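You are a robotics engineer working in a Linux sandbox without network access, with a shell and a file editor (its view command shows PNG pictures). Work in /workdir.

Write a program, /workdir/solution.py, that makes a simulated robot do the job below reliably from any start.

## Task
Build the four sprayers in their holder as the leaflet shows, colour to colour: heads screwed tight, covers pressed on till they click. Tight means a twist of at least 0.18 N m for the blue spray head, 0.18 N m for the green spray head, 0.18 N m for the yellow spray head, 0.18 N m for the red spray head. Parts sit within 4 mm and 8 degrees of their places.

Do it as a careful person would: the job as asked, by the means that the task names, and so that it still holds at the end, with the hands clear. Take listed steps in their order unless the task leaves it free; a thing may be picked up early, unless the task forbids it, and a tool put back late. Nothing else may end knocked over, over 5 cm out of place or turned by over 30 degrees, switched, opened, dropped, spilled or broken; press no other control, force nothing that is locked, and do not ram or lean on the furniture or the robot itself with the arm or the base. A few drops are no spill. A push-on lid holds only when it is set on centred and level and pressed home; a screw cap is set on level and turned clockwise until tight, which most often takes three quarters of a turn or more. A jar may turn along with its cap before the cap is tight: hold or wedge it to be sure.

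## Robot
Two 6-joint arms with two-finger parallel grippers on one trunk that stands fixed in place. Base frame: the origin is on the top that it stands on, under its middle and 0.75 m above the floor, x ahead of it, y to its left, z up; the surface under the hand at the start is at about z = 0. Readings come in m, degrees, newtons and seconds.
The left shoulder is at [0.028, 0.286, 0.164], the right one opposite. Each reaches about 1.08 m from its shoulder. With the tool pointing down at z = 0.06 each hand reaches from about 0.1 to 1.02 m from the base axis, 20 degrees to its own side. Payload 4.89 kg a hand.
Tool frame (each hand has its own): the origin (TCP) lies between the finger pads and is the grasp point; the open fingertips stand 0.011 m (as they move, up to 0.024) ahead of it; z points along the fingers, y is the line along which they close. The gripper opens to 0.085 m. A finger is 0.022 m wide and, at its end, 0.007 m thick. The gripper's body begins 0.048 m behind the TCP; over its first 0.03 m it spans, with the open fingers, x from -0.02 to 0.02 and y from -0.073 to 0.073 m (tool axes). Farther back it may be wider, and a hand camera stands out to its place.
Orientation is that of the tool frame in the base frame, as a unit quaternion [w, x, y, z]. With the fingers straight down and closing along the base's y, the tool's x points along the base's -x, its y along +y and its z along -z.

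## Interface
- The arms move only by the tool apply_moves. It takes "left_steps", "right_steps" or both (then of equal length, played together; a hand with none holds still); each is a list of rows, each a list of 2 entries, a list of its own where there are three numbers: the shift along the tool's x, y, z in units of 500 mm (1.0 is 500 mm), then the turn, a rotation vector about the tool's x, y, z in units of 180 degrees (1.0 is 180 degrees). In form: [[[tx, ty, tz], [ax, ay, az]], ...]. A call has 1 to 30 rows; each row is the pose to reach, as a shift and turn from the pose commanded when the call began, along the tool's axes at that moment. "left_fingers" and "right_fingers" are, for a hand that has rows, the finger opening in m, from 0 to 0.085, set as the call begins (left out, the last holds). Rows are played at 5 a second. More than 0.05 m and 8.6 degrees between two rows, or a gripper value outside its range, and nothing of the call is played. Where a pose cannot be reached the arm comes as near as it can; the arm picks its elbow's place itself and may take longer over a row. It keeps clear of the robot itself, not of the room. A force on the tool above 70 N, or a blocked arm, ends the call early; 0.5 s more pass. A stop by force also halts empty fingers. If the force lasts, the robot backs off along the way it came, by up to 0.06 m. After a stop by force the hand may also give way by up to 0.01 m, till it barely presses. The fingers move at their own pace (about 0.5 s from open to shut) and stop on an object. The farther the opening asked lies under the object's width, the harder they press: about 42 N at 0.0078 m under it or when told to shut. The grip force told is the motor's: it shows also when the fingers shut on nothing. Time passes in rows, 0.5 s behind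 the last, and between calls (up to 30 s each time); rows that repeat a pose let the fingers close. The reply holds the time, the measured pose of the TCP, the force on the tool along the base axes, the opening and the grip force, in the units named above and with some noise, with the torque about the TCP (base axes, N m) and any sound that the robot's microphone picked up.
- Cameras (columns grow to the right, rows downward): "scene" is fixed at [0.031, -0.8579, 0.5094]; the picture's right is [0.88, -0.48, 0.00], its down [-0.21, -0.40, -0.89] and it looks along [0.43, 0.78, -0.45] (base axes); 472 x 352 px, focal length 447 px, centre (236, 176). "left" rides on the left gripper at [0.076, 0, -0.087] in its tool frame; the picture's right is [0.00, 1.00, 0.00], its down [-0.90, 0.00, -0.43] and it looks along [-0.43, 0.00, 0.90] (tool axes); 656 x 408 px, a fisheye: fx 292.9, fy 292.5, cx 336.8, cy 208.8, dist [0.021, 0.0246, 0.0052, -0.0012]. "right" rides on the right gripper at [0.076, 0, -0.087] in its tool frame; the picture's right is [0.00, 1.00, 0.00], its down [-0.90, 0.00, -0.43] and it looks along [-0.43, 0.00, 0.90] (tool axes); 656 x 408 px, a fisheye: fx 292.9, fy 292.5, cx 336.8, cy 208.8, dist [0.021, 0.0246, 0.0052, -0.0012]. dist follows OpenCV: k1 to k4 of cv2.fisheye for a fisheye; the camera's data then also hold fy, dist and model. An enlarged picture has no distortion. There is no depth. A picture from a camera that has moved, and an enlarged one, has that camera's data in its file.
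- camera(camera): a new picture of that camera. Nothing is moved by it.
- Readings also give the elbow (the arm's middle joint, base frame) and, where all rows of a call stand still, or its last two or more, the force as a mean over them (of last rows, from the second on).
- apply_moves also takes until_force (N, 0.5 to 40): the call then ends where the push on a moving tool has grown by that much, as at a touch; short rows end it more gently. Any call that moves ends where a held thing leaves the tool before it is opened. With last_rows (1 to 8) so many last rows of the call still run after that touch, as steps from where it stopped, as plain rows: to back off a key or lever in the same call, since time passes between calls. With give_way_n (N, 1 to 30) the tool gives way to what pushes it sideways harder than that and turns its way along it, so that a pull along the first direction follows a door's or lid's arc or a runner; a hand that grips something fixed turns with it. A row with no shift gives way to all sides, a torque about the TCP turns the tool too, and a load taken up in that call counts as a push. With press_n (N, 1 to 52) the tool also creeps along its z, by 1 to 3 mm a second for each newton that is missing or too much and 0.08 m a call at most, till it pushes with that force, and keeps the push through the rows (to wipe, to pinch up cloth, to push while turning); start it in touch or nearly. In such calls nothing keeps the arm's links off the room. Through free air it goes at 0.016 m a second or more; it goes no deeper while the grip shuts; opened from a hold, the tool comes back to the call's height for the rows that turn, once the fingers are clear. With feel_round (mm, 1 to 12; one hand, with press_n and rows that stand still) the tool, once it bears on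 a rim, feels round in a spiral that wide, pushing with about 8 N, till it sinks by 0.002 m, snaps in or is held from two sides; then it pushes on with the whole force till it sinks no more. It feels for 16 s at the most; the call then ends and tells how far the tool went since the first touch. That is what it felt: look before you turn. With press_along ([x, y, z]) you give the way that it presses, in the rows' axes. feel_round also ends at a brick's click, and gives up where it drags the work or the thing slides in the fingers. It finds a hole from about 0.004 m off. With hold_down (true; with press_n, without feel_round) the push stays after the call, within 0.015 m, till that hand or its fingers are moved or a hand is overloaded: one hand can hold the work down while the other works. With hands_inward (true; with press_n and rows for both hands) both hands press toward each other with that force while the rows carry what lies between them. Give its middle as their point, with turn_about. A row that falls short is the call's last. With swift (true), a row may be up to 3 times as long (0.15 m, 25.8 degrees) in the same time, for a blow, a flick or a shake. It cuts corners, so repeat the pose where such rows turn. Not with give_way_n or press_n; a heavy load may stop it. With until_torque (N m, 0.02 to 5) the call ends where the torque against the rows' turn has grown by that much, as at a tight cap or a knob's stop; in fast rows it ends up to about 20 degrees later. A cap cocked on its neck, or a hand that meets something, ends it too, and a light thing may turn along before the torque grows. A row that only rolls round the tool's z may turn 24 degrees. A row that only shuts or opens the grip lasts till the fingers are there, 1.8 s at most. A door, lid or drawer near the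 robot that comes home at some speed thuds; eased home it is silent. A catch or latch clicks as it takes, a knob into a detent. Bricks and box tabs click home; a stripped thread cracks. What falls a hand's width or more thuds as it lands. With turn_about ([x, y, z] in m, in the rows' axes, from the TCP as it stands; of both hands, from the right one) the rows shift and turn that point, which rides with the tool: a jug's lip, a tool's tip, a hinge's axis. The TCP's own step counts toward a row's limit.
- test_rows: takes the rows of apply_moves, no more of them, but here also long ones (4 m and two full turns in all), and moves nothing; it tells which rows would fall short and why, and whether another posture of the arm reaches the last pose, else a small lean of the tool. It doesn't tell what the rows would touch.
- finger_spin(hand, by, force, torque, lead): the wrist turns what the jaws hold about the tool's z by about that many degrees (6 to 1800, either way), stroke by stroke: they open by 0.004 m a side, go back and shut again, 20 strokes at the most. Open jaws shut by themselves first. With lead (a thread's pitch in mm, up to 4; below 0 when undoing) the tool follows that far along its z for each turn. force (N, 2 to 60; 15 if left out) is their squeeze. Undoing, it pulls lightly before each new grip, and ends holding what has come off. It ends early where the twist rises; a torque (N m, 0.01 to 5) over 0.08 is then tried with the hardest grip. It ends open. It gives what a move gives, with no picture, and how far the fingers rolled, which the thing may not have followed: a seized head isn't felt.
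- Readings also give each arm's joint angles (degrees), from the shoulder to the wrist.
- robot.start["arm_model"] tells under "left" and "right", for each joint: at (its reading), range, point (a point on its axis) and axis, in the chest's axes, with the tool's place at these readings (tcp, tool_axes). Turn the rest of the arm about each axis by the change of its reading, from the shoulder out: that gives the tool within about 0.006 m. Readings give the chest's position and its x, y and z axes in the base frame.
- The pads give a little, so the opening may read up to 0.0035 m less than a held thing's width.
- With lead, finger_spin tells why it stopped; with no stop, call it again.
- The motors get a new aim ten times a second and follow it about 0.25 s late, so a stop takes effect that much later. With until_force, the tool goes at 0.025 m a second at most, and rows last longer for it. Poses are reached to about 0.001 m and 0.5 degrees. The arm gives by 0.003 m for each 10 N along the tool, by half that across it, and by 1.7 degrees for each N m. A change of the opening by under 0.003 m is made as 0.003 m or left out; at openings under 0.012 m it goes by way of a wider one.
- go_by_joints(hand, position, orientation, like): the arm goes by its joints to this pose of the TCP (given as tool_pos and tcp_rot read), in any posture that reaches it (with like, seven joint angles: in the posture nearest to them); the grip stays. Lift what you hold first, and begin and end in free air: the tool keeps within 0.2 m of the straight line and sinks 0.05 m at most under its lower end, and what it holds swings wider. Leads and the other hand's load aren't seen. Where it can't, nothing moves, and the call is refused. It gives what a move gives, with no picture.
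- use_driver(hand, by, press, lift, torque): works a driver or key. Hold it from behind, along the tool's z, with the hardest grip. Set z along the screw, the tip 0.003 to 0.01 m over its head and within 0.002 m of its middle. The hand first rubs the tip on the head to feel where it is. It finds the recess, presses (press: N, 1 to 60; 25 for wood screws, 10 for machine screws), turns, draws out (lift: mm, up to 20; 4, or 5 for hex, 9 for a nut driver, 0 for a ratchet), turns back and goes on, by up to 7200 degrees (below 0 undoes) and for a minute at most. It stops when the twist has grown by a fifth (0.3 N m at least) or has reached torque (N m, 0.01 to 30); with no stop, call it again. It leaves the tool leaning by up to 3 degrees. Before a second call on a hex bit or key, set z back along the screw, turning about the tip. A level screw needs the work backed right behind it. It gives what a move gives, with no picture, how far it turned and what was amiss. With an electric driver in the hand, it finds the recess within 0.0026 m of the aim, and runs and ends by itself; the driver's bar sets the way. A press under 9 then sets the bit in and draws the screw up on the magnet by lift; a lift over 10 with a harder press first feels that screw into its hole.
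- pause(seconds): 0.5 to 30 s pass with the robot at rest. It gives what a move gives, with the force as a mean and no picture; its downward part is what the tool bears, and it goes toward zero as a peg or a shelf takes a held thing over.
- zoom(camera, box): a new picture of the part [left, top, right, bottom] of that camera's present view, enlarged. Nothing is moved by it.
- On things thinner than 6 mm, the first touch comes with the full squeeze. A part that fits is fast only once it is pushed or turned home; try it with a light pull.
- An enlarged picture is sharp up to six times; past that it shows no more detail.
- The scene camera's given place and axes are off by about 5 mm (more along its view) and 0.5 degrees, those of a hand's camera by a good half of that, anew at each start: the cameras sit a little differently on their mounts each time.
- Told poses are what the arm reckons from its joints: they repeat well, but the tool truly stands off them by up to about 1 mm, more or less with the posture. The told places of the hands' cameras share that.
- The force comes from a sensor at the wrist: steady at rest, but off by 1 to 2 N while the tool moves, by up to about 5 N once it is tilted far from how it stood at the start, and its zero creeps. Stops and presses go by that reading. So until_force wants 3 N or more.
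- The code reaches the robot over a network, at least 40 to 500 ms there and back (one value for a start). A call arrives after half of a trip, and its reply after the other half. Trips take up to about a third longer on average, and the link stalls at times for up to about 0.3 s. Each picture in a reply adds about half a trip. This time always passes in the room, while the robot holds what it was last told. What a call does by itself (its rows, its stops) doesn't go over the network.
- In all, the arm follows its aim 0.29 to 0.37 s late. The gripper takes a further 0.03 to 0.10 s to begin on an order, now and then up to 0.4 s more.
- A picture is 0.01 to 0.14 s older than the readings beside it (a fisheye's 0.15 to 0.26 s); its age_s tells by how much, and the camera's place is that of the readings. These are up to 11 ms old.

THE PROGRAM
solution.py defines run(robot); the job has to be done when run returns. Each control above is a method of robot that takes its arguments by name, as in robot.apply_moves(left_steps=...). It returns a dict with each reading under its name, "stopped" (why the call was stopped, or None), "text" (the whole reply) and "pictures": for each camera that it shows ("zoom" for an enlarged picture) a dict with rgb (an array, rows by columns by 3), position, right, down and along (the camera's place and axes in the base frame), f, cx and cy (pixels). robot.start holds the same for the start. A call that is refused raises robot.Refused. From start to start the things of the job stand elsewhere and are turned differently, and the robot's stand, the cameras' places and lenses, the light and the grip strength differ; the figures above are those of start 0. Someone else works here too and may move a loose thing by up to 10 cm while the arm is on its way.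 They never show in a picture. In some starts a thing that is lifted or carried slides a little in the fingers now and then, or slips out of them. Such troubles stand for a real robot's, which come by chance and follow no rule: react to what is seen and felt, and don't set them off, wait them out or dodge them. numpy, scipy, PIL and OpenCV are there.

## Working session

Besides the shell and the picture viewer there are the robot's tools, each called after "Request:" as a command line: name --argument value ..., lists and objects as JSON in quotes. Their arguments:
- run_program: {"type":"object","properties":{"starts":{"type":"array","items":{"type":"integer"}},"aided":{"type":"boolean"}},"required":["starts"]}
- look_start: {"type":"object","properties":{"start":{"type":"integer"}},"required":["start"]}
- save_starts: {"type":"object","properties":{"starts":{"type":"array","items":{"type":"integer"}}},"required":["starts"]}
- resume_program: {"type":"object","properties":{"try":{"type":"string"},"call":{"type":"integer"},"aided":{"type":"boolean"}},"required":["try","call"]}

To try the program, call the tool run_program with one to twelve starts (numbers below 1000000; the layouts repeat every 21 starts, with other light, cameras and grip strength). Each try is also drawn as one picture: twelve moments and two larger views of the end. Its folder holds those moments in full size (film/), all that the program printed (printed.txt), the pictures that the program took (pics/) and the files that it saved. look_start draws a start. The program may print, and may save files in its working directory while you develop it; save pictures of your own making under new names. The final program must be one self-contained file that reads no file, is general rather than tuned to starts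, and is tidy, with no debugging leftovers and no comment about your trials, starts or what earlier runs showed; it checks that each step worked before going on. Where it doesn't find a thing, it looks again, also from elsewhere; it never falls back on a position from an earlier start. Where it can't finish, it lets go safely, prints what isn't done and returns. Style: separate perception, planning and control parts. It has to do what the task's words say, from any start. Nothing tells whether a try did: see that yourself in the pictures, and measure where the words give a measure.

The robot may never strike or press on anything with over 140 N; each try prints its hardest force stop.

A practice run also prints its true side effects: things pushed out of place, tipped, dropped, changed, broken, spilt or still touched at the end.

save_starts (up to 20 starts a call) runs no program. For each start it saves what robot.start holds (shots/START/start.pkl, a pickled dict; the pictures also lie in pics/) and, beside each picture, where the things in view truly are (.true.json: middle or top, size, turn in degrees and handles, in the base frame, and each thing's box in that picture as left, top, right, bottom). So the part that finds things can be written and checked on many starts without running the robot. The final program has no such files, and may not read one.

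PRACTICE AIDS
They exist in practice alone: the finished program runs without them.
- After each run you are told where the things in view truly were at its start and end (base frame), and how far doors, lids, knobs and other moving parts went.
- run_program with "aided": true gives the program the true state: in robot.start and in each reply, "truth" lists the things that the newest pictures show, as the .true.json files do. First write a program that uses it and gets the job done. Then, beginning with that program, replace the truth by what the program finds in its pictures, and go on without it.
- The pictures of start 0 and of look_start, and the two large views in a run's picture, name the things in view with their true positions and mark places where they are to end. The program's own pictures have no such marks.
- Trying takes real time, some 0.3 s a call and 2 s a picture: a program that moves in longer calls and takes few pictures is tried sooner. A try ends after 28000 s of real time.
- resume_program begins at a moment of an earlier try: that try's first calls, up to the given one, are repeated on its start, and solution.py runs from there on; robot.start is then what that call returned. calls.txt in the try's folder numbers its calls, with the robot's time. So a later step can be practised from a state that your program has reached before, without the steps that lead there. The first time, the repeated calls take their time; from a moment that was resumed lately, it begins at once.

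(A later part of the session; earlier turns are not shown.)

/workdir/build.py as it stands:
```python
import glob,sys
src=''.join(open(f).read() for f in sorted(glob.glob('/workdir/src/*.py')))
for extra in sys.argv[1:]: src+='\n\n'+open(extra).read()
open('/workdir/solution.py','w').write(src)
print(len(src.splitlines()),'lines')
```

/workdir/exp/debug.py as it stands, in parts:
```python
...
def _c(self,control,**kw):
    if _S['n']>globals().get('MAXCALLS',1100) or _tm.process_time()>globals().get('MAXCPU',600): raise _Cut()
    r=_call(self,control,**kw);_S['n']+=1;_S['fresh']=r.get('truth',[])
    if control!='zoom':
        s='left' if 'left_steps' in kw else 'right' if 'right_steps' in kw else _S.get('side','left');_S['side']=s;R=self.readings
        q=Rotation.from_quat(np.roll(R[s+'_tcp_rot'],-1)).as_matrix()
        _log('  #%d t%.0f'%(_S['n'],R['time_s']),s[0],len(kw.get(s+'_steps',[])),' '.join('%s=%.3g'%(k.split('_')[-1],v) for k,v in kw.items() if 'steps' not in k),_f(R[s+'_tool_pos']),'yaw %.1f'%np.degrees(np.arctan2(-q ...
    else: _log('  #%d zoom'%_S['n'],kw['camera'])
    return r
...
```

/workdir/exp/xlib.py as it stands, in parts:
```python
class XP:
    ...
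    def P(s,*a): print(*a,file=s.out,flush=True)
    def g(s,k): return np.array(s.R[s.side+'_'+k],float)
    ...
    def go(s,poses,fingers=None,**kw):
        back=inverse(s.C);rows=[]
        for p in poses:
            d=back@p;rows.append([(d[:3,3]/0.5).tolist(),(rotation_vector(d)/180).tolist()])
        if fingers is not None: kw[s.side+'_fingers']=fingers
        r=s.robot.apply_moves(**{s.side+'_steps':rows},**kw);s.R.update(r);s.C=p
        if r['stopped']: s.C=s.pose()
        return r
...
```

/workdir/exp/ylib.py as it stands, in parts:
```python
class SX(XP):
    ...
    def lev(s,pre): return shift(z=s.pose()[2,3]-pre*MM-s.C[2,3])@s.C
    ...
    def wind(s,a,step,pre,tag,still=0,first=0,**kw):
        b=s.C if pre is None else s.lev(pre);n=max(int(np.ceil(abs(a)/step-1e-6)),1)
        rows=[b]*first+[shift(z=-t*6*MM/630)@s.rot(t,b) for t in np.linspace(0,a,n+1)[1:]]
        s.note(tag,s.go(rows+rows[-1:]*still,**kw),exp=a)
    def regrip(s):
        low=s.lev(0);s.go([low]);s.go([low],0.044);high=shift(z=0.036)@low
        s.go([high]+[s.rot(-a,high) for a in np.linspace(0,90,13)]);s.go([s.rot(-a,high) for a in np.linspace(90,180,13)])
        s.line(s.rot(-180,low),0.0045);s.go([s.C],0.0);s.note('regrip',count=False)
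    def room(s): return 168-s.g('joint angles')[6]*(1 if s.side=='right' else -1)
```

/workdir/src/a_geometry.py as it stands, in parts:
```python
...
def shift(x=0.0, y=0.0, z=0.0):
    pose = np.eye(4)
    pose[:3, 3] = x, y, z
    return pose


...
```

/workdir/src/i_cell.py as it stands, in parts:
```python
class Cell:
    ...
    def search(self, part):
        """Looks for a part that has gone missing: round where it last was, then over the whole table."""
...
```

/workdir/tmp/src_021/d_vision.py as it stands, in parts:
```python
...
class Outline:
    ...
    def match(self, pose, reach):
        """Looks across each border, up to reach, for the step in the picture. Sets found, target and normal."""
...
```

```bash
cd /workdir && sed -i "s/'truth','head pan'/'truth','head pan','stops so far'/" exp/debug.py && sed -i 's/ *NOTE stops so far.*//; s/the force on the tool passed its limit at 70 N (the readings are from after the stop)/LIMIT/' runs/033_start*/log.txt; for s in 0 4 10; do echo "#### $s"; grep -m1 -B7 -A2 "LIMIT" runs/033_start$s/log.txt | cut -c1-150; done
```

```text
#### 0
  #460 t1133 r 3  [344.2 -124.0 192.1] yaw -141.0 F [-1.4 0.7 1.7] Tz 0.02 w 24.9 41 q 168   
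  #461 t1135 r 1 fingers=0.044 [344.6 -124.0 191.2] yaw -141.0 F [-1.1 1.3 -0.8] Tz 0.02 w 44.1 0 q 168   
  #462 t1140 r 23  [346.4 -123.9 227.1] yaw 23.1 F [-1.7 1.0 0.1] Tz 0.01 w 44.1 0 q 4   
  #463 t1142 r 2  [346.3 -124.0 227.1] yaw 39.0 F [-1.4 1.4 -0.2] Tz 0.01 w 44.1 0 q -12   
  #464 t1145 r 8 force=4 [346.6 -124.0 191.7] yaw 39.0 F [-0.9 1.5 0.0] Tz 0.02 w 44.1 0 q -12   
  #465 t1147 r 1 fingers=0 [346.5 -123.8 192.0] yaw 39.0 F [-0.9 1.3 3.0] Tz 0.02 w 24.9 42 q -12   
  #466 t1149 r 3  [347.1 -123.5 191.7] yaw 39.0 F [-3.0 0.6 18.3] Tz 0.01 w 24.9 42 q -12   
  #467 t1151 r 21 torque=0.3 [346.8 -124.3 191.6] yaw 1.1 F [-1.4 1.1 0.3] Tz 0.03 w 24.9 42 q 26 row 7 (right hand): LIMIT
  #468 t1153 r 3  [347.4 -124.0 191.3] yaw 1.1 F [-4.6 -2.0 24.0] Tz 0.02 w 24.9 42 q 26
  #469 t1154 r 1  [347.3 -124.4 191.4] yaw 1.1 F [-0.7 1.6 0.6] Tz 0.01 w 24.9 42 q 26 row 1 (right hand): LIMIT
#### 4
  #268 t555 r 3  [345.0 -183.1 192.9] yaw -149.6 F [0.1 -2.1 2.5] Tz 0.00 w 24.8 33 q 169   
  #269 t557 r 1 fingers=0.044 [345.1 -183.1 192.8] yaw -149.6 F [0.0 0.2 -0.8] Tz -0.01 w 44.0 0 q 169   
  #270 t562 r 23  [345.9 -183.2 228.0] yaw 14.8 F [-0.3 0.3 -0.6] Tz 0.00 w 44.0 0 q 4   
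  #271 t563 r 2  [346.0 -183.2 227.9] yaw 30.4 F [-0.5 0.5 -0.6] Tz -0.01 w 44.0 0 q -12   
  #272 t565 r 8 force=4 [346.3 -183.2 191.9] yaw 30.3 F [-0.5 0.1 -0.4] Tz 0.01 w 44.0 0 q -12   
  #273 t567 r 1 fingers=0 [346.3 -183.3 192.4] yaw 30.3 F [0.1 -0.3 1.4] Tz 0.00 w 24.8 33 q -12   
  #274 t568 r 3  [346.5 -183.0 192.2] yaw 30.3 F [-0.2 -1.4 15.5] Tz 0.00 w 24.8 32 q -12   
  #275 t570 r 21 torque=0.3 [346.5 -183.7 192.1] yaw 2.6 F [-0.1 0.2 0.5] Tz 0.04 w 24.8 33 q 16 row 6 (right hand): LIMIT
  #276 t571 r 3  [347.5 -183.8 192.0] yaw 2.6 F [-1.7 -0.6 20.2] Tz 0.02 w 24.8 32 q 16
  #277 t572 r 1  [347.8 -183.8 191.9] yaw 2.1 F [-0.9 -1.3 19.0] Tz 0.02 w 24.8 32 q 16
#### 10
  #655 t1228 r 3  [345.4 94.2 192.9] yaw -105.0 F [-0.6 -0.3 3.8] Tz 0.04 w 24.9 38 q 153   
  #656 t1229 r 1 fingers=0.044 [345.4 94.0 191.7] yaw -105.0 F [0.1 0.3 0.3] Tz -0.01 w 44.1 0 q 153   
  #657 t1235 r 23  [345.5 98.2 227.9] yaw 59.3 F [-0.1 -0.3 1.1] Tz 0.01 w 44.1 0 q -11   
  #658 t1236 r 2  [345.5 98.2 227.8] yaw 75.0 F [0.1 0.7 1.2] Tz 0.01 w 44.1 0 q -27   
  #659 t1238 r 8 force=4 [345.7 98.2 192.0] yaw 74.9 F [-0.4 0.4 0.5] Tz 0.02 w 44.1 0 q -27   
  #660 t1240 r 1 fingers=0 [345.7 98.2 192.5] yaw 74.9 F [-0.5 0.1 2.2] Tz 0.02 w 24.9 39 q -27   
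  #661 t1241 r 3  [346.0 98.7 192.3] yaw 74.9 F [-1.7 -1.5 17.6] Tz 0.03 w 24.9 39 q -27   
  #662 t1244 r 21 torque=0.3 [347.8 97.3 192.3] yaw 7.3 F [-0.6 0.6 1.3] Tz 0.00 w 24.9 39 q 40 row 11 (right hand): LIMIT
  #663 t1245 r 3  [348.5 97.6 191.9] yaw 7.3 F [-0.8 -1.9 16.2] Tz 0.03 w 24.9 39 q 40
  #664 t1246 r 1  [348.9 98.0 191.9] yaw 6.9 F [0.4 -0.1 14.4] Tz 0.02 w 24.9 39 q 41
```

```bash
cd /workdir && cat > sc.py <<'E'
import sys,re
for run in sys.argv[1:]:
    L=open(f'runs/{run}/log.txt').read().split('\n');on=False;prev=''
    for l in L:
        if l.startswith('-- lowered') and 'head True' in l:
            on=True;out=[];y0=float(re.search(r'yaw (\S+)',prev).group(1));tot=0;name=run+' '+l.split()[2];op=False;continue
        if l.startswith('  #') and 'yaw' in l: prev=l
        if on and l.startswith(('-- screwed','!!')): on=False;print(name,' '.join(out),'END %.0f'%tot,l.split('heading')[-1]);continue
        if not on: continue
        m=re.match(r'\s+#(\d+) t\d+ \w (\d+) (.*?)\[(\S+) (\S+) (\S+)\] yaw (\S+) F \[(\S+) (\S+) (\S+)\] Tz (\S+) w (\S+) \S+ q \S+(.*)',l)
        if not m: continue
        n,rows,opt,x,y,z,yaw,fx,fy,fz,tz,w,rest=m.groups();yaw=float(yaw)
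        if float(w)>30:
            if not op: out.append('|')
            op=True;y0=yaw;continue
        op=False
        d=(y0-yaw+20)%360-20;tot+=d;y0=yaw
        if 'torque' in opt: out.append('%.0f(%.1f,%.0f)'%(tot,float(z)-190,float(fz))+('S' if 'torque grew' in rest else 'L' if 'LIMIT' in rest or 'limit' in rest else ''))
E
python sc.py 033_start0 033_start4 033_start10 033_start11 033_start8
```

```text
033_start0 red 165(4.7,19) | 330(3.7,19) | 494(2.1,21) 526(2.1,19) | 691(-1.2,15) | 779(-2.0,17) 803(-2.4,16) 827(-2.8,19) 851(-3.2,18) 875(-3.5,19) | 877(-1.1,6)S 892(-1.5,8)S END 893  -165.7 Tz 0.10
033_start0 blue 129(5.8,15) | 294(4.9,15) | 459(3.3,16) 489(3.0,14) | 654(-0.2,12) | 780(-1.7,14) 804(-2.2,14) 828(-2.6,15) | 829(0.3,5)S 856(-3.0,21) 872(-0.7,6)S END 873  -145.3 Tz 0.09
033_start0 yellow 150(4.8,20) | 314(3.8,20) | 480(2.1,23) 510(1.8,19) | 548(1.6,0)L 690(-1.3,14) | 779(-2.2,19) 804(-2.7,19) 807(-0.9,6)S END 807  -79.0 Tz 0.09
033_start0 green 138(5.1,19) | 303(3.6,20) | 468(2.4,20) 498(1.9,22) | 662(-0.3,18) | 779(-2.2,20) 803(-2.6,18) 827(-2.8,18) 851(-3.1,18) | 852(-1.1,7)S 874(-1.5,6)S END 876  -149.4 Tz 0.10
033_start4 red 158(5.2,21) | 323(4.2,22) | 488(2.8,21) 518(2.7,19) | 546(2.1,0)L 698(-1.0,16) | 779(-1.8,17) 803(-2.0,17) 806(-0.2,6)S END 808  -80.3 Tz 0.03
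033_start4 yellow 165(4.0,19) 224(3.5,19) | 388(2.4,19) | 554(1.0,23) 583(0.8,14) | 749(-2.2,15) | 780(-2.8,15) 804(-3.2,16) 828(-3.5,16) 832(-1.4,5)S END 833  -105.6 Tz 0.13
033_start4 blue 165(4.8,22) 200(4.4,19) | 366(3.4,21) | 531(2.0,21) 561(1.3,15) | 725(-1.9,18) | 779(-2.3,18) 803(-2.7,17) 806(-0.9,5)S END 808  -81.3 Tz 0.09
033_start4 green 134(5.5,18) | 299(4.0,19) | 464(2.7,20) 494(2.6,19) | 659(-0.5,16) | 780(-2.3,17) 804(-2.7,18) 828(-3.5,19) 852(-3.9,17) | 852(-0.6,7)S 874(-1.2,7)S END 874  -147.0 Tz 0.09
033_start10 red 165(5.0,20) | 329(5.5,22) | 494(4.5,21) 526(4.1,18) | 691(0.5,17) | 779(0.3,17) 803(0.1,19) 827(-0.2,20) 851(-0.6,17) 875(-1.3,20) | 877(1.2,7)S 893(0.1,8)S END 893  -166.1 Tz 0.10
033_start10 yellow 165(5.2,16) 227(4.9,17) | 392(3.8,17) | 557(2.3,14) 587(1.7,13) | 752(-1.2,12) | 780(-1.9,14) 804(-2.2,16) 828(-2.6,14) 833(-0.6,5)S END 834  -105.7 Tz 0.06
033_start10 green 138(5.0,20) | 303(3.6,20) | 468(2.6,20) 498(2.1,18) | 663(-0.8,17) | 770(-0.4,5)S END 770  -41.9 Tz 0.27
033_start10 blue 165(5.0,19) 309(3.9,20) | 474(2.6,20) | 541(2.3,1)L 669(-1.1,17) | 779(-1.8,17) 803(-2.2,18) 805(-0.6,6)S END 806  -79.5 Tz 0.11
033_start11 red 165(4.7,18) 236(3.8,16) | 401(2.7,18) | 566(0.6,15) 596(0.4,17) | 761(-2.5,14) | 779(-2.7,16) 803(-3.0,14) 827(-3.2,15) 840(-1.2,6)S END 840  -113.3 Tz 0.07
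033_start11 yellow 147(4.5,20) | 312(3.3,21) | 477(2.3,20) 508(1.8,18) | 673(-1.0,14) | 779(-2.8,18) 804(-3.1,18) 828(-3.6,18) 852(-3.8,17) | 859(-1.7,7)S 882(-2.1,5)S END 883  -156.2 Tz 0.12
033_start11 blue 125(5.1,18) | 290(3.9,20) | 454(2.8,16) 485(2.5,16) | 649(-0.2,15) | 778(-2.2,16) 802(-2.9,16) 807(-0.8,4)S END 807  -80.8 Tz 0.08
033_start11 green 133(5.3,19) | 298(4.1,18) | 463(2.4,20) 494(2.1,19) | 658(-0.6,16) | 779(-2.3,16) 803(-2.8,15) 827(-3.2,18) 851(-3.6,15) | 851(-0.6,7)S 872(-1.4,7)S END 873  -146.9 Tz 0.14
033_start8 red 158(4.7,21) | 323(4.1,21) | 488(2.2,20) 519(1.9,20) | 683(-0.6,16) | 779(-2.1,22) 802(-2.5,17) 826(-2.8,18) 850(-3.1,17) 874(-3.5,17) | 876(-0.8,7)S 886(-1.2,5)S END 887  -160.6 Tz 0.12
033_start8 yellow 165(4.6,21) 224(4.2,18) | 388(3.0,19) | 554(1.4,18) 584(1.0,15) | 749(-2.0,15) | 780(-2.5,18) 804(-2.8,18) 808(-0.8,6)S END 808  -80.6 Tz 0.12
033_start8 blue 165(4.6,20) 202(4.2,20) | 367(3.1,20) | 532(1.8,21) 562(1.2,18) | 727(-1.9,18) | 779(-2.0,18) 803(-2.4,18) 820(-0.5,7)S END 820  -92.8 Tz -0.03
```

```bash
cd /workdir && cat exp/xlib.py exp/ylib.py | head -90; grep -n -B3 "lowered red spray" runs/033_start4/log.txt | cut -c1-140;  grep -n -B2 "lowered red spray" runs/033_start11/log.txt | cut -c1-140; grep -B2 "lowered green spray head True" runs/033_start10/log.txt | cut -c1-140
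```

```text
class XP:
    def __init__(s,robot,side):
        s.robot=robot;s.R=dict(robot.start);s.out=open('x.txt','w');s.side=side;s.C=s.pose()
    def P(s,*a): print(*a,file=s.out,flush=True)
    def g(s,k): return np.array(s.R[s.side+'_'+k],float)
    def pose(s):
        p=shift(*s.g('tool_pos'));p[:3,:3]=Rotation.from_quat(np.roll(s.g('tcp_rot'),-1)).as_matrix();return p
    def go(s,poses,fingers=None,**kw):
        back=inverse(s.C);rows=[]
        for p in poses:
            d=back@p;rows.append([(d[:3,3]/0.5).tolist(),(rotation_vector(d)/180).tolist()])
        if fingers is not None: kw[s.side+'_fingers']=fingers
        r=s.robot.apply_moves(**{s.side+'_steps':rows},**kw);s.R.update(r);s.C=p
        if r['stopped']: s.C=s.pose()
        return r
    def line(s,t,step=0.03,still=0,**kw): return s.go(straight(s.C,t,step)+[t]*still,**kw)
    def pause(s,t=0.5): s.R.update(s.robot.pause(seconds=t))
    def truth(s):
        r=s.robot.zoom(camera=s.side,box=[200,100,470,400]);return r['truth']
    def yaw(s): q=s.pose();return np.degrees(np.arctan2(-q[0,1],q[1,1]))
    def say(s,tag,r=None):
        s.P(tag,f(s.g('tool_pos')),'yaw %.1f'%s.yaw(),'F',f(s.g('force'),1),'T',f(s.g('ft_torque'),1,2),'w %.1f'%(s.g('gripper_width')*1000),(r or {}).get('stopped') or '',(r or {}).get('heard',''))
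f=lambda v,k=1000,d=1:'['+' '.join('%6.*f'%(d,x*k) for x in np.ravel(v))+']'
class SX(XP):
    def __init__(s,robot,side,ax):
        XP.__init__(s,robot,side);s.ax=shift(*ax);s.tot=0.0;s.y=s.yaw()
    def rot(s,a,p): return s.ax@turn(Z,-a)@inverse(s.ax)@p
    def lev(s,pre): return shift(z=s.pose()[2,3]-pre*MM-s.C[2,3])@s.C
    def note(s,tag,r=None,count=True,exp=0):
        d=(s.y-s.yaw()-exp+180)%360-180+exp;s.y=s.yaw()
        if count: s.tot+=d
        s.P('%-10s %6.1f z %.1f Fz %4.1f Tz %5.2f w %.1f'%(tag,s.tot,s.g('tool_pos')[2]*1000,s.g('force')[2],s.g('ft_torque')[2],s.g('gripper_width')*1000),((r or {}).get('stopped') or '')[:60],(r or {}).get('heard',''))
    def wind(s,a,step,pre,tag,still=0,first=0,**kw):
        b=s.C if pre is None else s.lev(pre);n=max(int(np.ceil(abs(a)/step-1e-6)),1)
        rows=[b]*first+[shift(z=-t*6*MM/630)@s.rot(t,b) for t in np.linspace(0,a,n+1)[1:]]
        s.note(tag,s.go(rows+rows[-1:]*still,**kw),exp=a)
    def regrip(s):
        low=s.lev(0);s.go([low]);s.go([low],0.044);high=shift(z=0.036)@low
        s.go([high]+[s.rot(-a,high) for a in np.linspace(0,90,13)]);s.go([s.rot(-a,high) for a in np.linspace(90,180,13)])
        s.line(s.rot(-180,low),0.0045);s.go([s.C],0.0);s.note('regrip',count=False)
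    def room(s): return 168-s.g('joint angles')[6]*(1 if s.side=='right' else -1)
366-     fit red dip tube 59/59 moved [-0.2 1.1 0.0] [0.0 -0.0 -0.6] ERR [-0.1 1.4 0.7] yaw 0.0 tilt 0.0/0
367-  #247 t504 r 6  [346.2 -183.2 219.8] yaw 8.8 F [-0.1 0.2 -0.6] Tz 0.02 w 24.8 32 q 10   
368-  #248 t508 r 18 force=4 [346.3 -183.6 197.0] yaw 8.9 F [0.3 0.1 0.6] Tz 0.01 w 24.8 33 q 9 row 15 (right hand): touch  
369:-- lowered red spray head True calls 2 at [0.0 0.0 6.3] seat [-0.2 1.1 0.0]
397-  #252 t503 l 5  [297.5 -234.7 220.3] yaw 9.2 F [0.8 -0.3 1.0] Tz -0.04 w 24.8 33 q 68   
398-  #253 t507 l 18 force=4 [297.2 -234.8 196.0] yaw 9.2 F [-0.2 -0.3 1.6] Tz -0.02 w 24.8 33 q 68 row 16 (left hand): touch  
399:-- lowered red spray head True calls 2 at [0.0 0.0 5.0] seat [2.6 0.9 0.0]
  #587 t1085 r 3  [345.1 -15.0 219.3] yaw 8.8 F [0.2 -0.1 0.5] Tz -0.02 w 24.9 39 q 30   
  #588 t1088 r 18 force=4 [344.8 -15.0 196.4] yaw 9.4 F [-0.2 0.5 1.0] Tz 0.01 w 24.9 38 q 30 row 13 (right hand): touch  
-- lowered green spray head True calls 18 at [-1.6 -1.3 7.2] seat [0.8 0.9 0.0]
```

```bash
cd /workdir && cat > exp/e40.py <<'E'
def run(robot):
    s=SX(robot,'right',(0.3449,-0.1826))
    def curve():
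        out=[]
        for pre in (0.7,3,7.5,7.5):
            s.go([s.lev(pre)]*2) if pre>1 else s.go([shift(z=0.196+0.001-min(s.tot*3.5e-3/360,0.0055)-s.C[2,3])@s.C]*2)
            out.append('%.1f:%4.1f'%(s.g('tool_pos')[2]*1000,s.g('force')[2]))
        s.P('      curve',' '.join(out))
    curve()
    while s.tot<930:
        if s.room()<20:
            s.go([shift(z=0.197-min(s.tot*3.5e-3/360,0.0055)-s.C[2,3])@s.C]*2);s.regrip();curve()
        a=min(s.room(),60 if s.tot<470 else 10 if s.tot<640 else 30)
        s.wind(a,4,7.5,'w',until_torque=0.3)
        if abs(s.g('ft_torque')[2])>0.5: break
        if s.tot>470 and int(s.tot/10)%3==0 or s.tot<470 or s.tot>640: curve()
        s.n=getattr(s,'n',0)+1
        if s.n>48: break
E
python build.py exp/xlib.py exp/ylib.py exp/e40.py
```

```text
2260 lines
```

Request:
resume_program --try "033_start4" --call 248 --aided true

```text
start 4: the program ran to its end; ended at 859 s after 261 calls; force stops 0; side effects: sp head red is still touched; picture: runs/034_start4/film.png
truly, at the start (base frame, m): blue label bottle middle [0.446, -0.218, 0.073], turned -88.0 degrees; blue neck ring middle [0.099, 0.035, 0.006], turned 131.0 degrees; dip tube middle [0.267, -0.33, 0.083], turned -90.0 degrees; green label bottle middle [0.46, -0.068, 0.073], turned 92.0 degrees; green neck ring middle [0.165, -0.29, 0.006], turned -61.0 degrees; dip tube middle [0.336, -0.33, 0.083], turned -90.0 degrees; yellow label bottle middle [0.352, -0.429, 0.073], turned 77.0 degrees; yellow neck ring middle [0.162, -0.222, 0.006], turned 91.0 degrees; dip tube middle [0.403, -0.33, 0.083], turned -90.0 degrees; red label bottle middle [0.566, -0.299, 0.073], turned 161.0 degrees; red neck ring middle [0.235, -0.061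, 0.006], turned -123.0 degrees; dip tube middle [0.472, -0.331, 0.083], turned -90.0 degrees; blue spray head middle [0.531, 0.401, 0.029], turned 12.0 degrees; blue pump cover middle [0.252, 0.051, 0.008], turned 33.0 degrees; green spray head middle [0.185, 0.282, 0.015], turned 99.0 degrees; green pump cover middle [0.435, 0.052, 0.008], turned 88.0 degrees
truly, at the end (base frame, m): blue label bottle middle [0.345, 0.145, 0.079], turned -91.0 degrees; dip tube middle [0.348, -0.185, 0.087], turned -91.0 degrees; green label bottle middle [0.345, 0.035, 0.079], turned 90.0 degrees; green neck ring middle [0.345, 0.036, 0.128], turned -28.0 degrees; dip tube middle [0.345, 0.145, 0.091], turned -48.0 degrees; yellow label bottle middle [0.345, -0.076, 0.079], turned 90.0 degrees; yellow neck ring middle [0.345, -0.074, 0.128], turned 90.0 degrees; dip tube middle [0.345, 0.034, 0.091], turned -35.0 degrees; red label bottle middle [0.348, -0.184, 0.078], turned 89.0 degrees; red neck ring middle [0.352, -0.184, 0.125], turned -122.0 degrees; dip tube middle [0.346, -0.076, 0.091], turned -53.0 degrees; blue spray head middle [0.531, 0.401, 0.029], turned 12.0 degrees; blue pump cover middle [0.252, 0.051, 0.008], turned 33.0 degrees; green spray head middle [0.185, 0.282, 0.015], turned 99.0 degrees; green pump cover middle [0.435, 0.052, 0.008], turned 88.0 degrees; yellow spray head middle [0.593, 0.305, 0.029], turned 27.0 degrees
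```

```bash
cd /workdir && cut -c1-110 runs/034_start4/x.txt | sed 's/ w 24.[0-9]//; s/^w  *//' | paste -sd' ' | sed 's/      curve/ C/g; s/\(C [0-9. :-]*:[ 0-9.-]\{4\}\)/\1\n/g' | cut -c1-220
```

```text
 C 196.8:-0.1 196.7: 7.1 196.4:19.9 196.4:20.2
 59.8 z 196.0 Fz 19.6 Tz  0.02    C 196.2:-0.6 196.0: 5.8 195.9:18.9 195.9:19.0
 119.6 z 195.5 Fz 20.9 Tz  0.04    C 195.9:-0.1 195.7: 7.0 195.5:16.6 195.5:20.2
 158.1 z 195.2 Fz 20.4 Tz  0.02    C 195.9: 0.2 195.7: 7.0 195.2:16.0 195.2:19.8
 regrip      158.1 z 195.4 Fz  0.9 Tz  0.02    C 195.4: 1.0 195.3: 6.7 195.1:20.9 195.1:19.2
 217.9 z 194.7 Fz 20.8 Tz  0.03    C 195.0: 0.4 194.9: 6.9 194.6:20.5 194.6:20.5
 277.7 z 194.4 Fz 20.1 Tz  0.03    C 194.7: 2.3 194.5: 6.8 194.4:19.8 194.4:20.0
 338.0 z 194.1 Fz 20.8 Tz  0.02    C 194.3: 2.6 194.3: 7.8 194.2:18.2 194.2:18.0
 regrip      338.0 z 194.5 Fz  0.7 Tz  0.04    C 194.4: 2.5 194.4: 7.8 194.2:18.9 194.2:18.0
 397.8 z 193.7 Fz 21.9 Tz  0.02    C 193.9: 1.9 193.9: 6.8 193.6:18.9 193.6:20.5
 457.4 z 193.1 Fz 20.3 Tz  0.03    C 193.4: 2.2 193.3: 6.8 193.1:19.5 193.5:20.0
 517.4 z 192.9 Fz 20.6 Tz  0.02    C 193.1: 2.5 193.1: 7.5 192.7:20.6 192.7:20.6
 regrip      517.4 z 192.6 Fz  0.5 Tz  0.01    C 192.5: 2.6 192.4: 7.9 192.2:22.2 192.2:20.4
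 527.2 z 192.2 Fz 20.4 Tz  0.04   537.3 z 192.2 Fz 15.2 Tz  0.03   547.0 z 191.8 Fz 18.5 Tz  0.05    C 192.3: 1.0 192.3: 6.3 192.1:14.1 191.8:17.5
 557.2 z 191.5 Fz 18.7 Tz  0.05   567.1 z 191.3 Fz 23.3 Tz  0.05   577.0 z 191.0 Fz 19.7 Tz  0.03    C 191.8: 0.2 191.5: 6.7 191.3:16.1 191.3:19.1
 587.0 z 191.1 Fz 21.5 Tz  0.03   597.2 z 190.9 Fz 19.8 Tz  0.04   607.3 z 190.8 Fz 17.4 Tz  0.02    C 191.5: 0.1 191.0: 5.8 191.0:14.9 191.0:19.2
 617.2 z 190.8 Fz 20.0 Tz  0.05   627.2 z 190.6 Fz 20.6 Tz  0.03   637.3 z 190.5 Fz 19.2 Tz  0.04    C 191.5: 0.9 190.7: 4.6 190.4:19.3 190.4:18.4
 647.2 z 190.3 Fz 20.2 Tz  0.04    C 191.7: 0.6 190.5: 4.6 190.4:17.4 190.5:20.3
 677.3 z 190.0 Fz 16.6 Tz  0.05    C 192.1:-0.2 190.2: 4.4 189.7:18.6 189.7:17.9
 697.4 z 189.4 Fz 20.1 Tz  0.02    C 191.2: 1.1 190.3: 4.8 189.6:19.1 189.7:17.9
 regrip      697.4 z 191.5 Fz  0.6 Tz  0.01    C 191.5:-0.1 190.0: 4.6 189.0:19.3 189.0:19.8
 727.2 z 188.5 Fz 17.7 Tz  0.04    C 191.1: 0.4 189.9: 4.0 188.7:15.9 188.7:20.4
 757.1 z 188.4 Fz 19.2 Tz  0.05    C 191.3:-0.4 189.9: 4.6 188.2:16.7 188.2:22.4
 787.4 z 187.8 Fz 19.4 Tz  0.04    C 191.3: 0.2 190.1: 4.2 188.0:14.5 187.9:20.5
 806.2 z 189.7 Fz  7.6 Tz  0.01 stopped in row 8 (right hand): the torque grew by the amount  C 190.8: 3.1 188.7: 8.9 187.7:21.2 187.6:24.5
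 808.0 z 189.2 Fz  4.9 Tz -0.01 w 25.2 stopped in row 3 (right hand): the torque grew by the amount  C 190.5: 2.9 188.6: 9.0 187.7:23.3 187.7:22.6
 808.8 z 189.5 Fz  5.6 Tz  0.01 w 25.2 stopped in row 3 (right hand): the torque grew by the amount  C 190.5: 3.0 188.6: 8.8 187.7:22.3 187.7:24.2
 809.0 z 189.3 Fz  5.4 Tz  0.04 w 25.7 stopped in row 2 (right hand): the torque grew by the amount  C 190.3: 2.9 188.7: 8.9 187.4:21.3 187.3:24.2
 808.9 z 189.1 Fz  6.5 Tz  0.03 w 25.7 stopped in row 2 (right hand): the torque grew by the amount  C 190.4: 2.7 188.4: 8.2 187.5:21.1 187.5:26.3
 809.0 z 189.2 Fz  4.9 Tz  0.05 w 25.7 stopped in row 2 (right hand): the torque grew by the amount  C 190.1: 2.7 188.4: 8.8 187.2:21.0 187.2:26.1
 808.8 z 189.2 Fz  5.8 Tz  0.07 w 25.7 stopped in row 2 (right hand): the torque grew by the amount  C 190.3: 3.0 188.3: 9.1 187.5:23.6 187.5:24.2
 809.0 z 189.2 Fz  6.8 Tz  0.06 w 25.7 stopped in row 2 (right hand): the torque grew by the amount  C 190.1: 2.9 188.1: 7.6 187.4:24.0 187.4:24.3
 808.9 z 189.1 Fz  5.4 Tz  0.05 w 25.7 stopped in row 2 (right hand): the torque grew by the amount  C 190.0: 2.7 188.2: 8.7 187.0:20.9 187.0:27.9
 808.9 z 189.2 Fz  4.7 Tz  0.07 w 25.7 stopped in row 2 (right hand): the torque grew by the amount  C 190.0: 3.2 188.1: 9.2 187.2:22.0 187.2:25.7
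 808.7 z 189.0 Fz  5.2 Tz  0.04 w 25.7 stopped in row 2 (right hand): the torque grew by the amount  C 190.3: 2.7 188.2: 8.4 187.1:19.7 187.1:24.2
 808.7 z 188.9 Fz  6.7 Tz  0.01 w 25.7 stopped in row 2 (right hand): the torque grew by the amount  C 190.1: 2.4 188.2: 8.6 187.2:21.5 187.2:26.6
 808.6 z 189.0 Fz  6.2 Tz  0.04 w 25.7 stopped in row 2 (right hand): the torque grew by the amount  C 189.8: 2.8 188.1: 8.7 187.1:22.3 187.1:24.3
 808.6 z 188.6 Fz  7.2 Tz  0.02 w 25.7 stopped in row 2 (right hand): the torque grew by the amount  C 190.2: 1.3 188.2: 7.5 187.0:21.2 187.0:20.5
 808.6 z 188.9 Fz  5.6 Tz  0.01 w 25.7 stopped in row 2 (right hand): the torque grew by the amount  C 190.3: 2.1 188.1: 8.7 186.9:21.7 186.9:23.1
 809.2 z 188.7 Fz  6.4 Tz  0.00 w 26.0 stopped in row 2 (right hand): the torque grew by the amount  C 190.3: 1.2 187.9:10.9 186.8:22.8 186.8:23.9
 809.3 z 189.0 Fz  5.2 Tz  0.00 w 26.0 stopped in row 2 (right hand): the torque grew by the amount  C 189.7: 2.9 187.8: 8.5 186.6:22.8 186.6:27.6
 809.8 z 188.8 Fz  5.5 Tz  0.06 w 26.0 stopped in row 3 (right hand): the torque grew by the amount  C 189.6: 3.0 187.8:10.2 186.6:22.8 186.6:26.2
 810.0 z 188.6 Fz  5.9 Tz  0.07 w 26.4 stopped in row 2 (right hand): the torque grew by the amount  C 189.8: 1.3 187.9: 8.1 186.4:21.7 186.3:25.8
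 809.5 z 188.0 Fz  6.6 Tz  0.05 w 26.0 stopped in row 2 (right hand): the torque grew by the amount  C 189.9:-0.4 187.7: 6.6 185.9:19.4 185.8:26.1
 809.6 z 187.6 Fz  5.6 Tz  0.05 w 26.0 stopped in row 2 (right hand): the torque grew by the amount  C 189.6:-0.2 187.0: 7.2 185.1:20.4 185.0:28.9
 809.4 z 187.2 Fz  4.4 Tz  0.06 w 26.0 stopped in row 2 (right hand): the torque grew by the amount  C 189.0: 0.1 186.5: 7.2 184.7:21.8 184.6:27.7
```

```bash
cd /workdir && python - <<'E'
import json,glob
f=sorted(glob.glob('shots/0/pics/*.true.json'))[0];d=json.load(open(f));print(d.keys())
for k,v in d.items():
    if k!='things': print(k,str(v)[:1500])
print({k for t in d['things'] for k in t})
for t in d['things']:
    if 'head' in t['name'] or 'holder' in t['name']: print(t)
E
ls runs/033_start11/film; cat runs/033_start11/printed.txt | head -5
```

```text
dict_keys(['time_s', 'things'])
time_s 0.0
{'foot_top_z', 'yaw', 'name', 'box', 'size', 'tilt', 'centre'}
{'name': 'blue spray head', 'centre': [0.358, 0.218, 0.037], 'size': [0.08, 0.033, 0.058], 'yaw': 124.0, 'tilt': 0, 'foot_top_z': [0.008, 0.066], 'box': [351, -65, 428, -5]}
{'name': 'yellow spray head', 'centre': [0.482, 0.314, 0.031], 'size': [0.08, 0.033, 0.058], 'yaw': -84.0, 'tilt': 5, 'foot_top_z': [-0.001, 0.064], 'box': [426, 53, 495, 89]}
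00_0s.png
01_46s.png
02_103s.png
03_150s.png
04_221s.png
05_316s.png
06_395s.png
07_555s.png
08_760s.png
09_990s.png
10_1103s.png
11_1233s.png
All four sprayers are built.
calls 602 cpu 80
```

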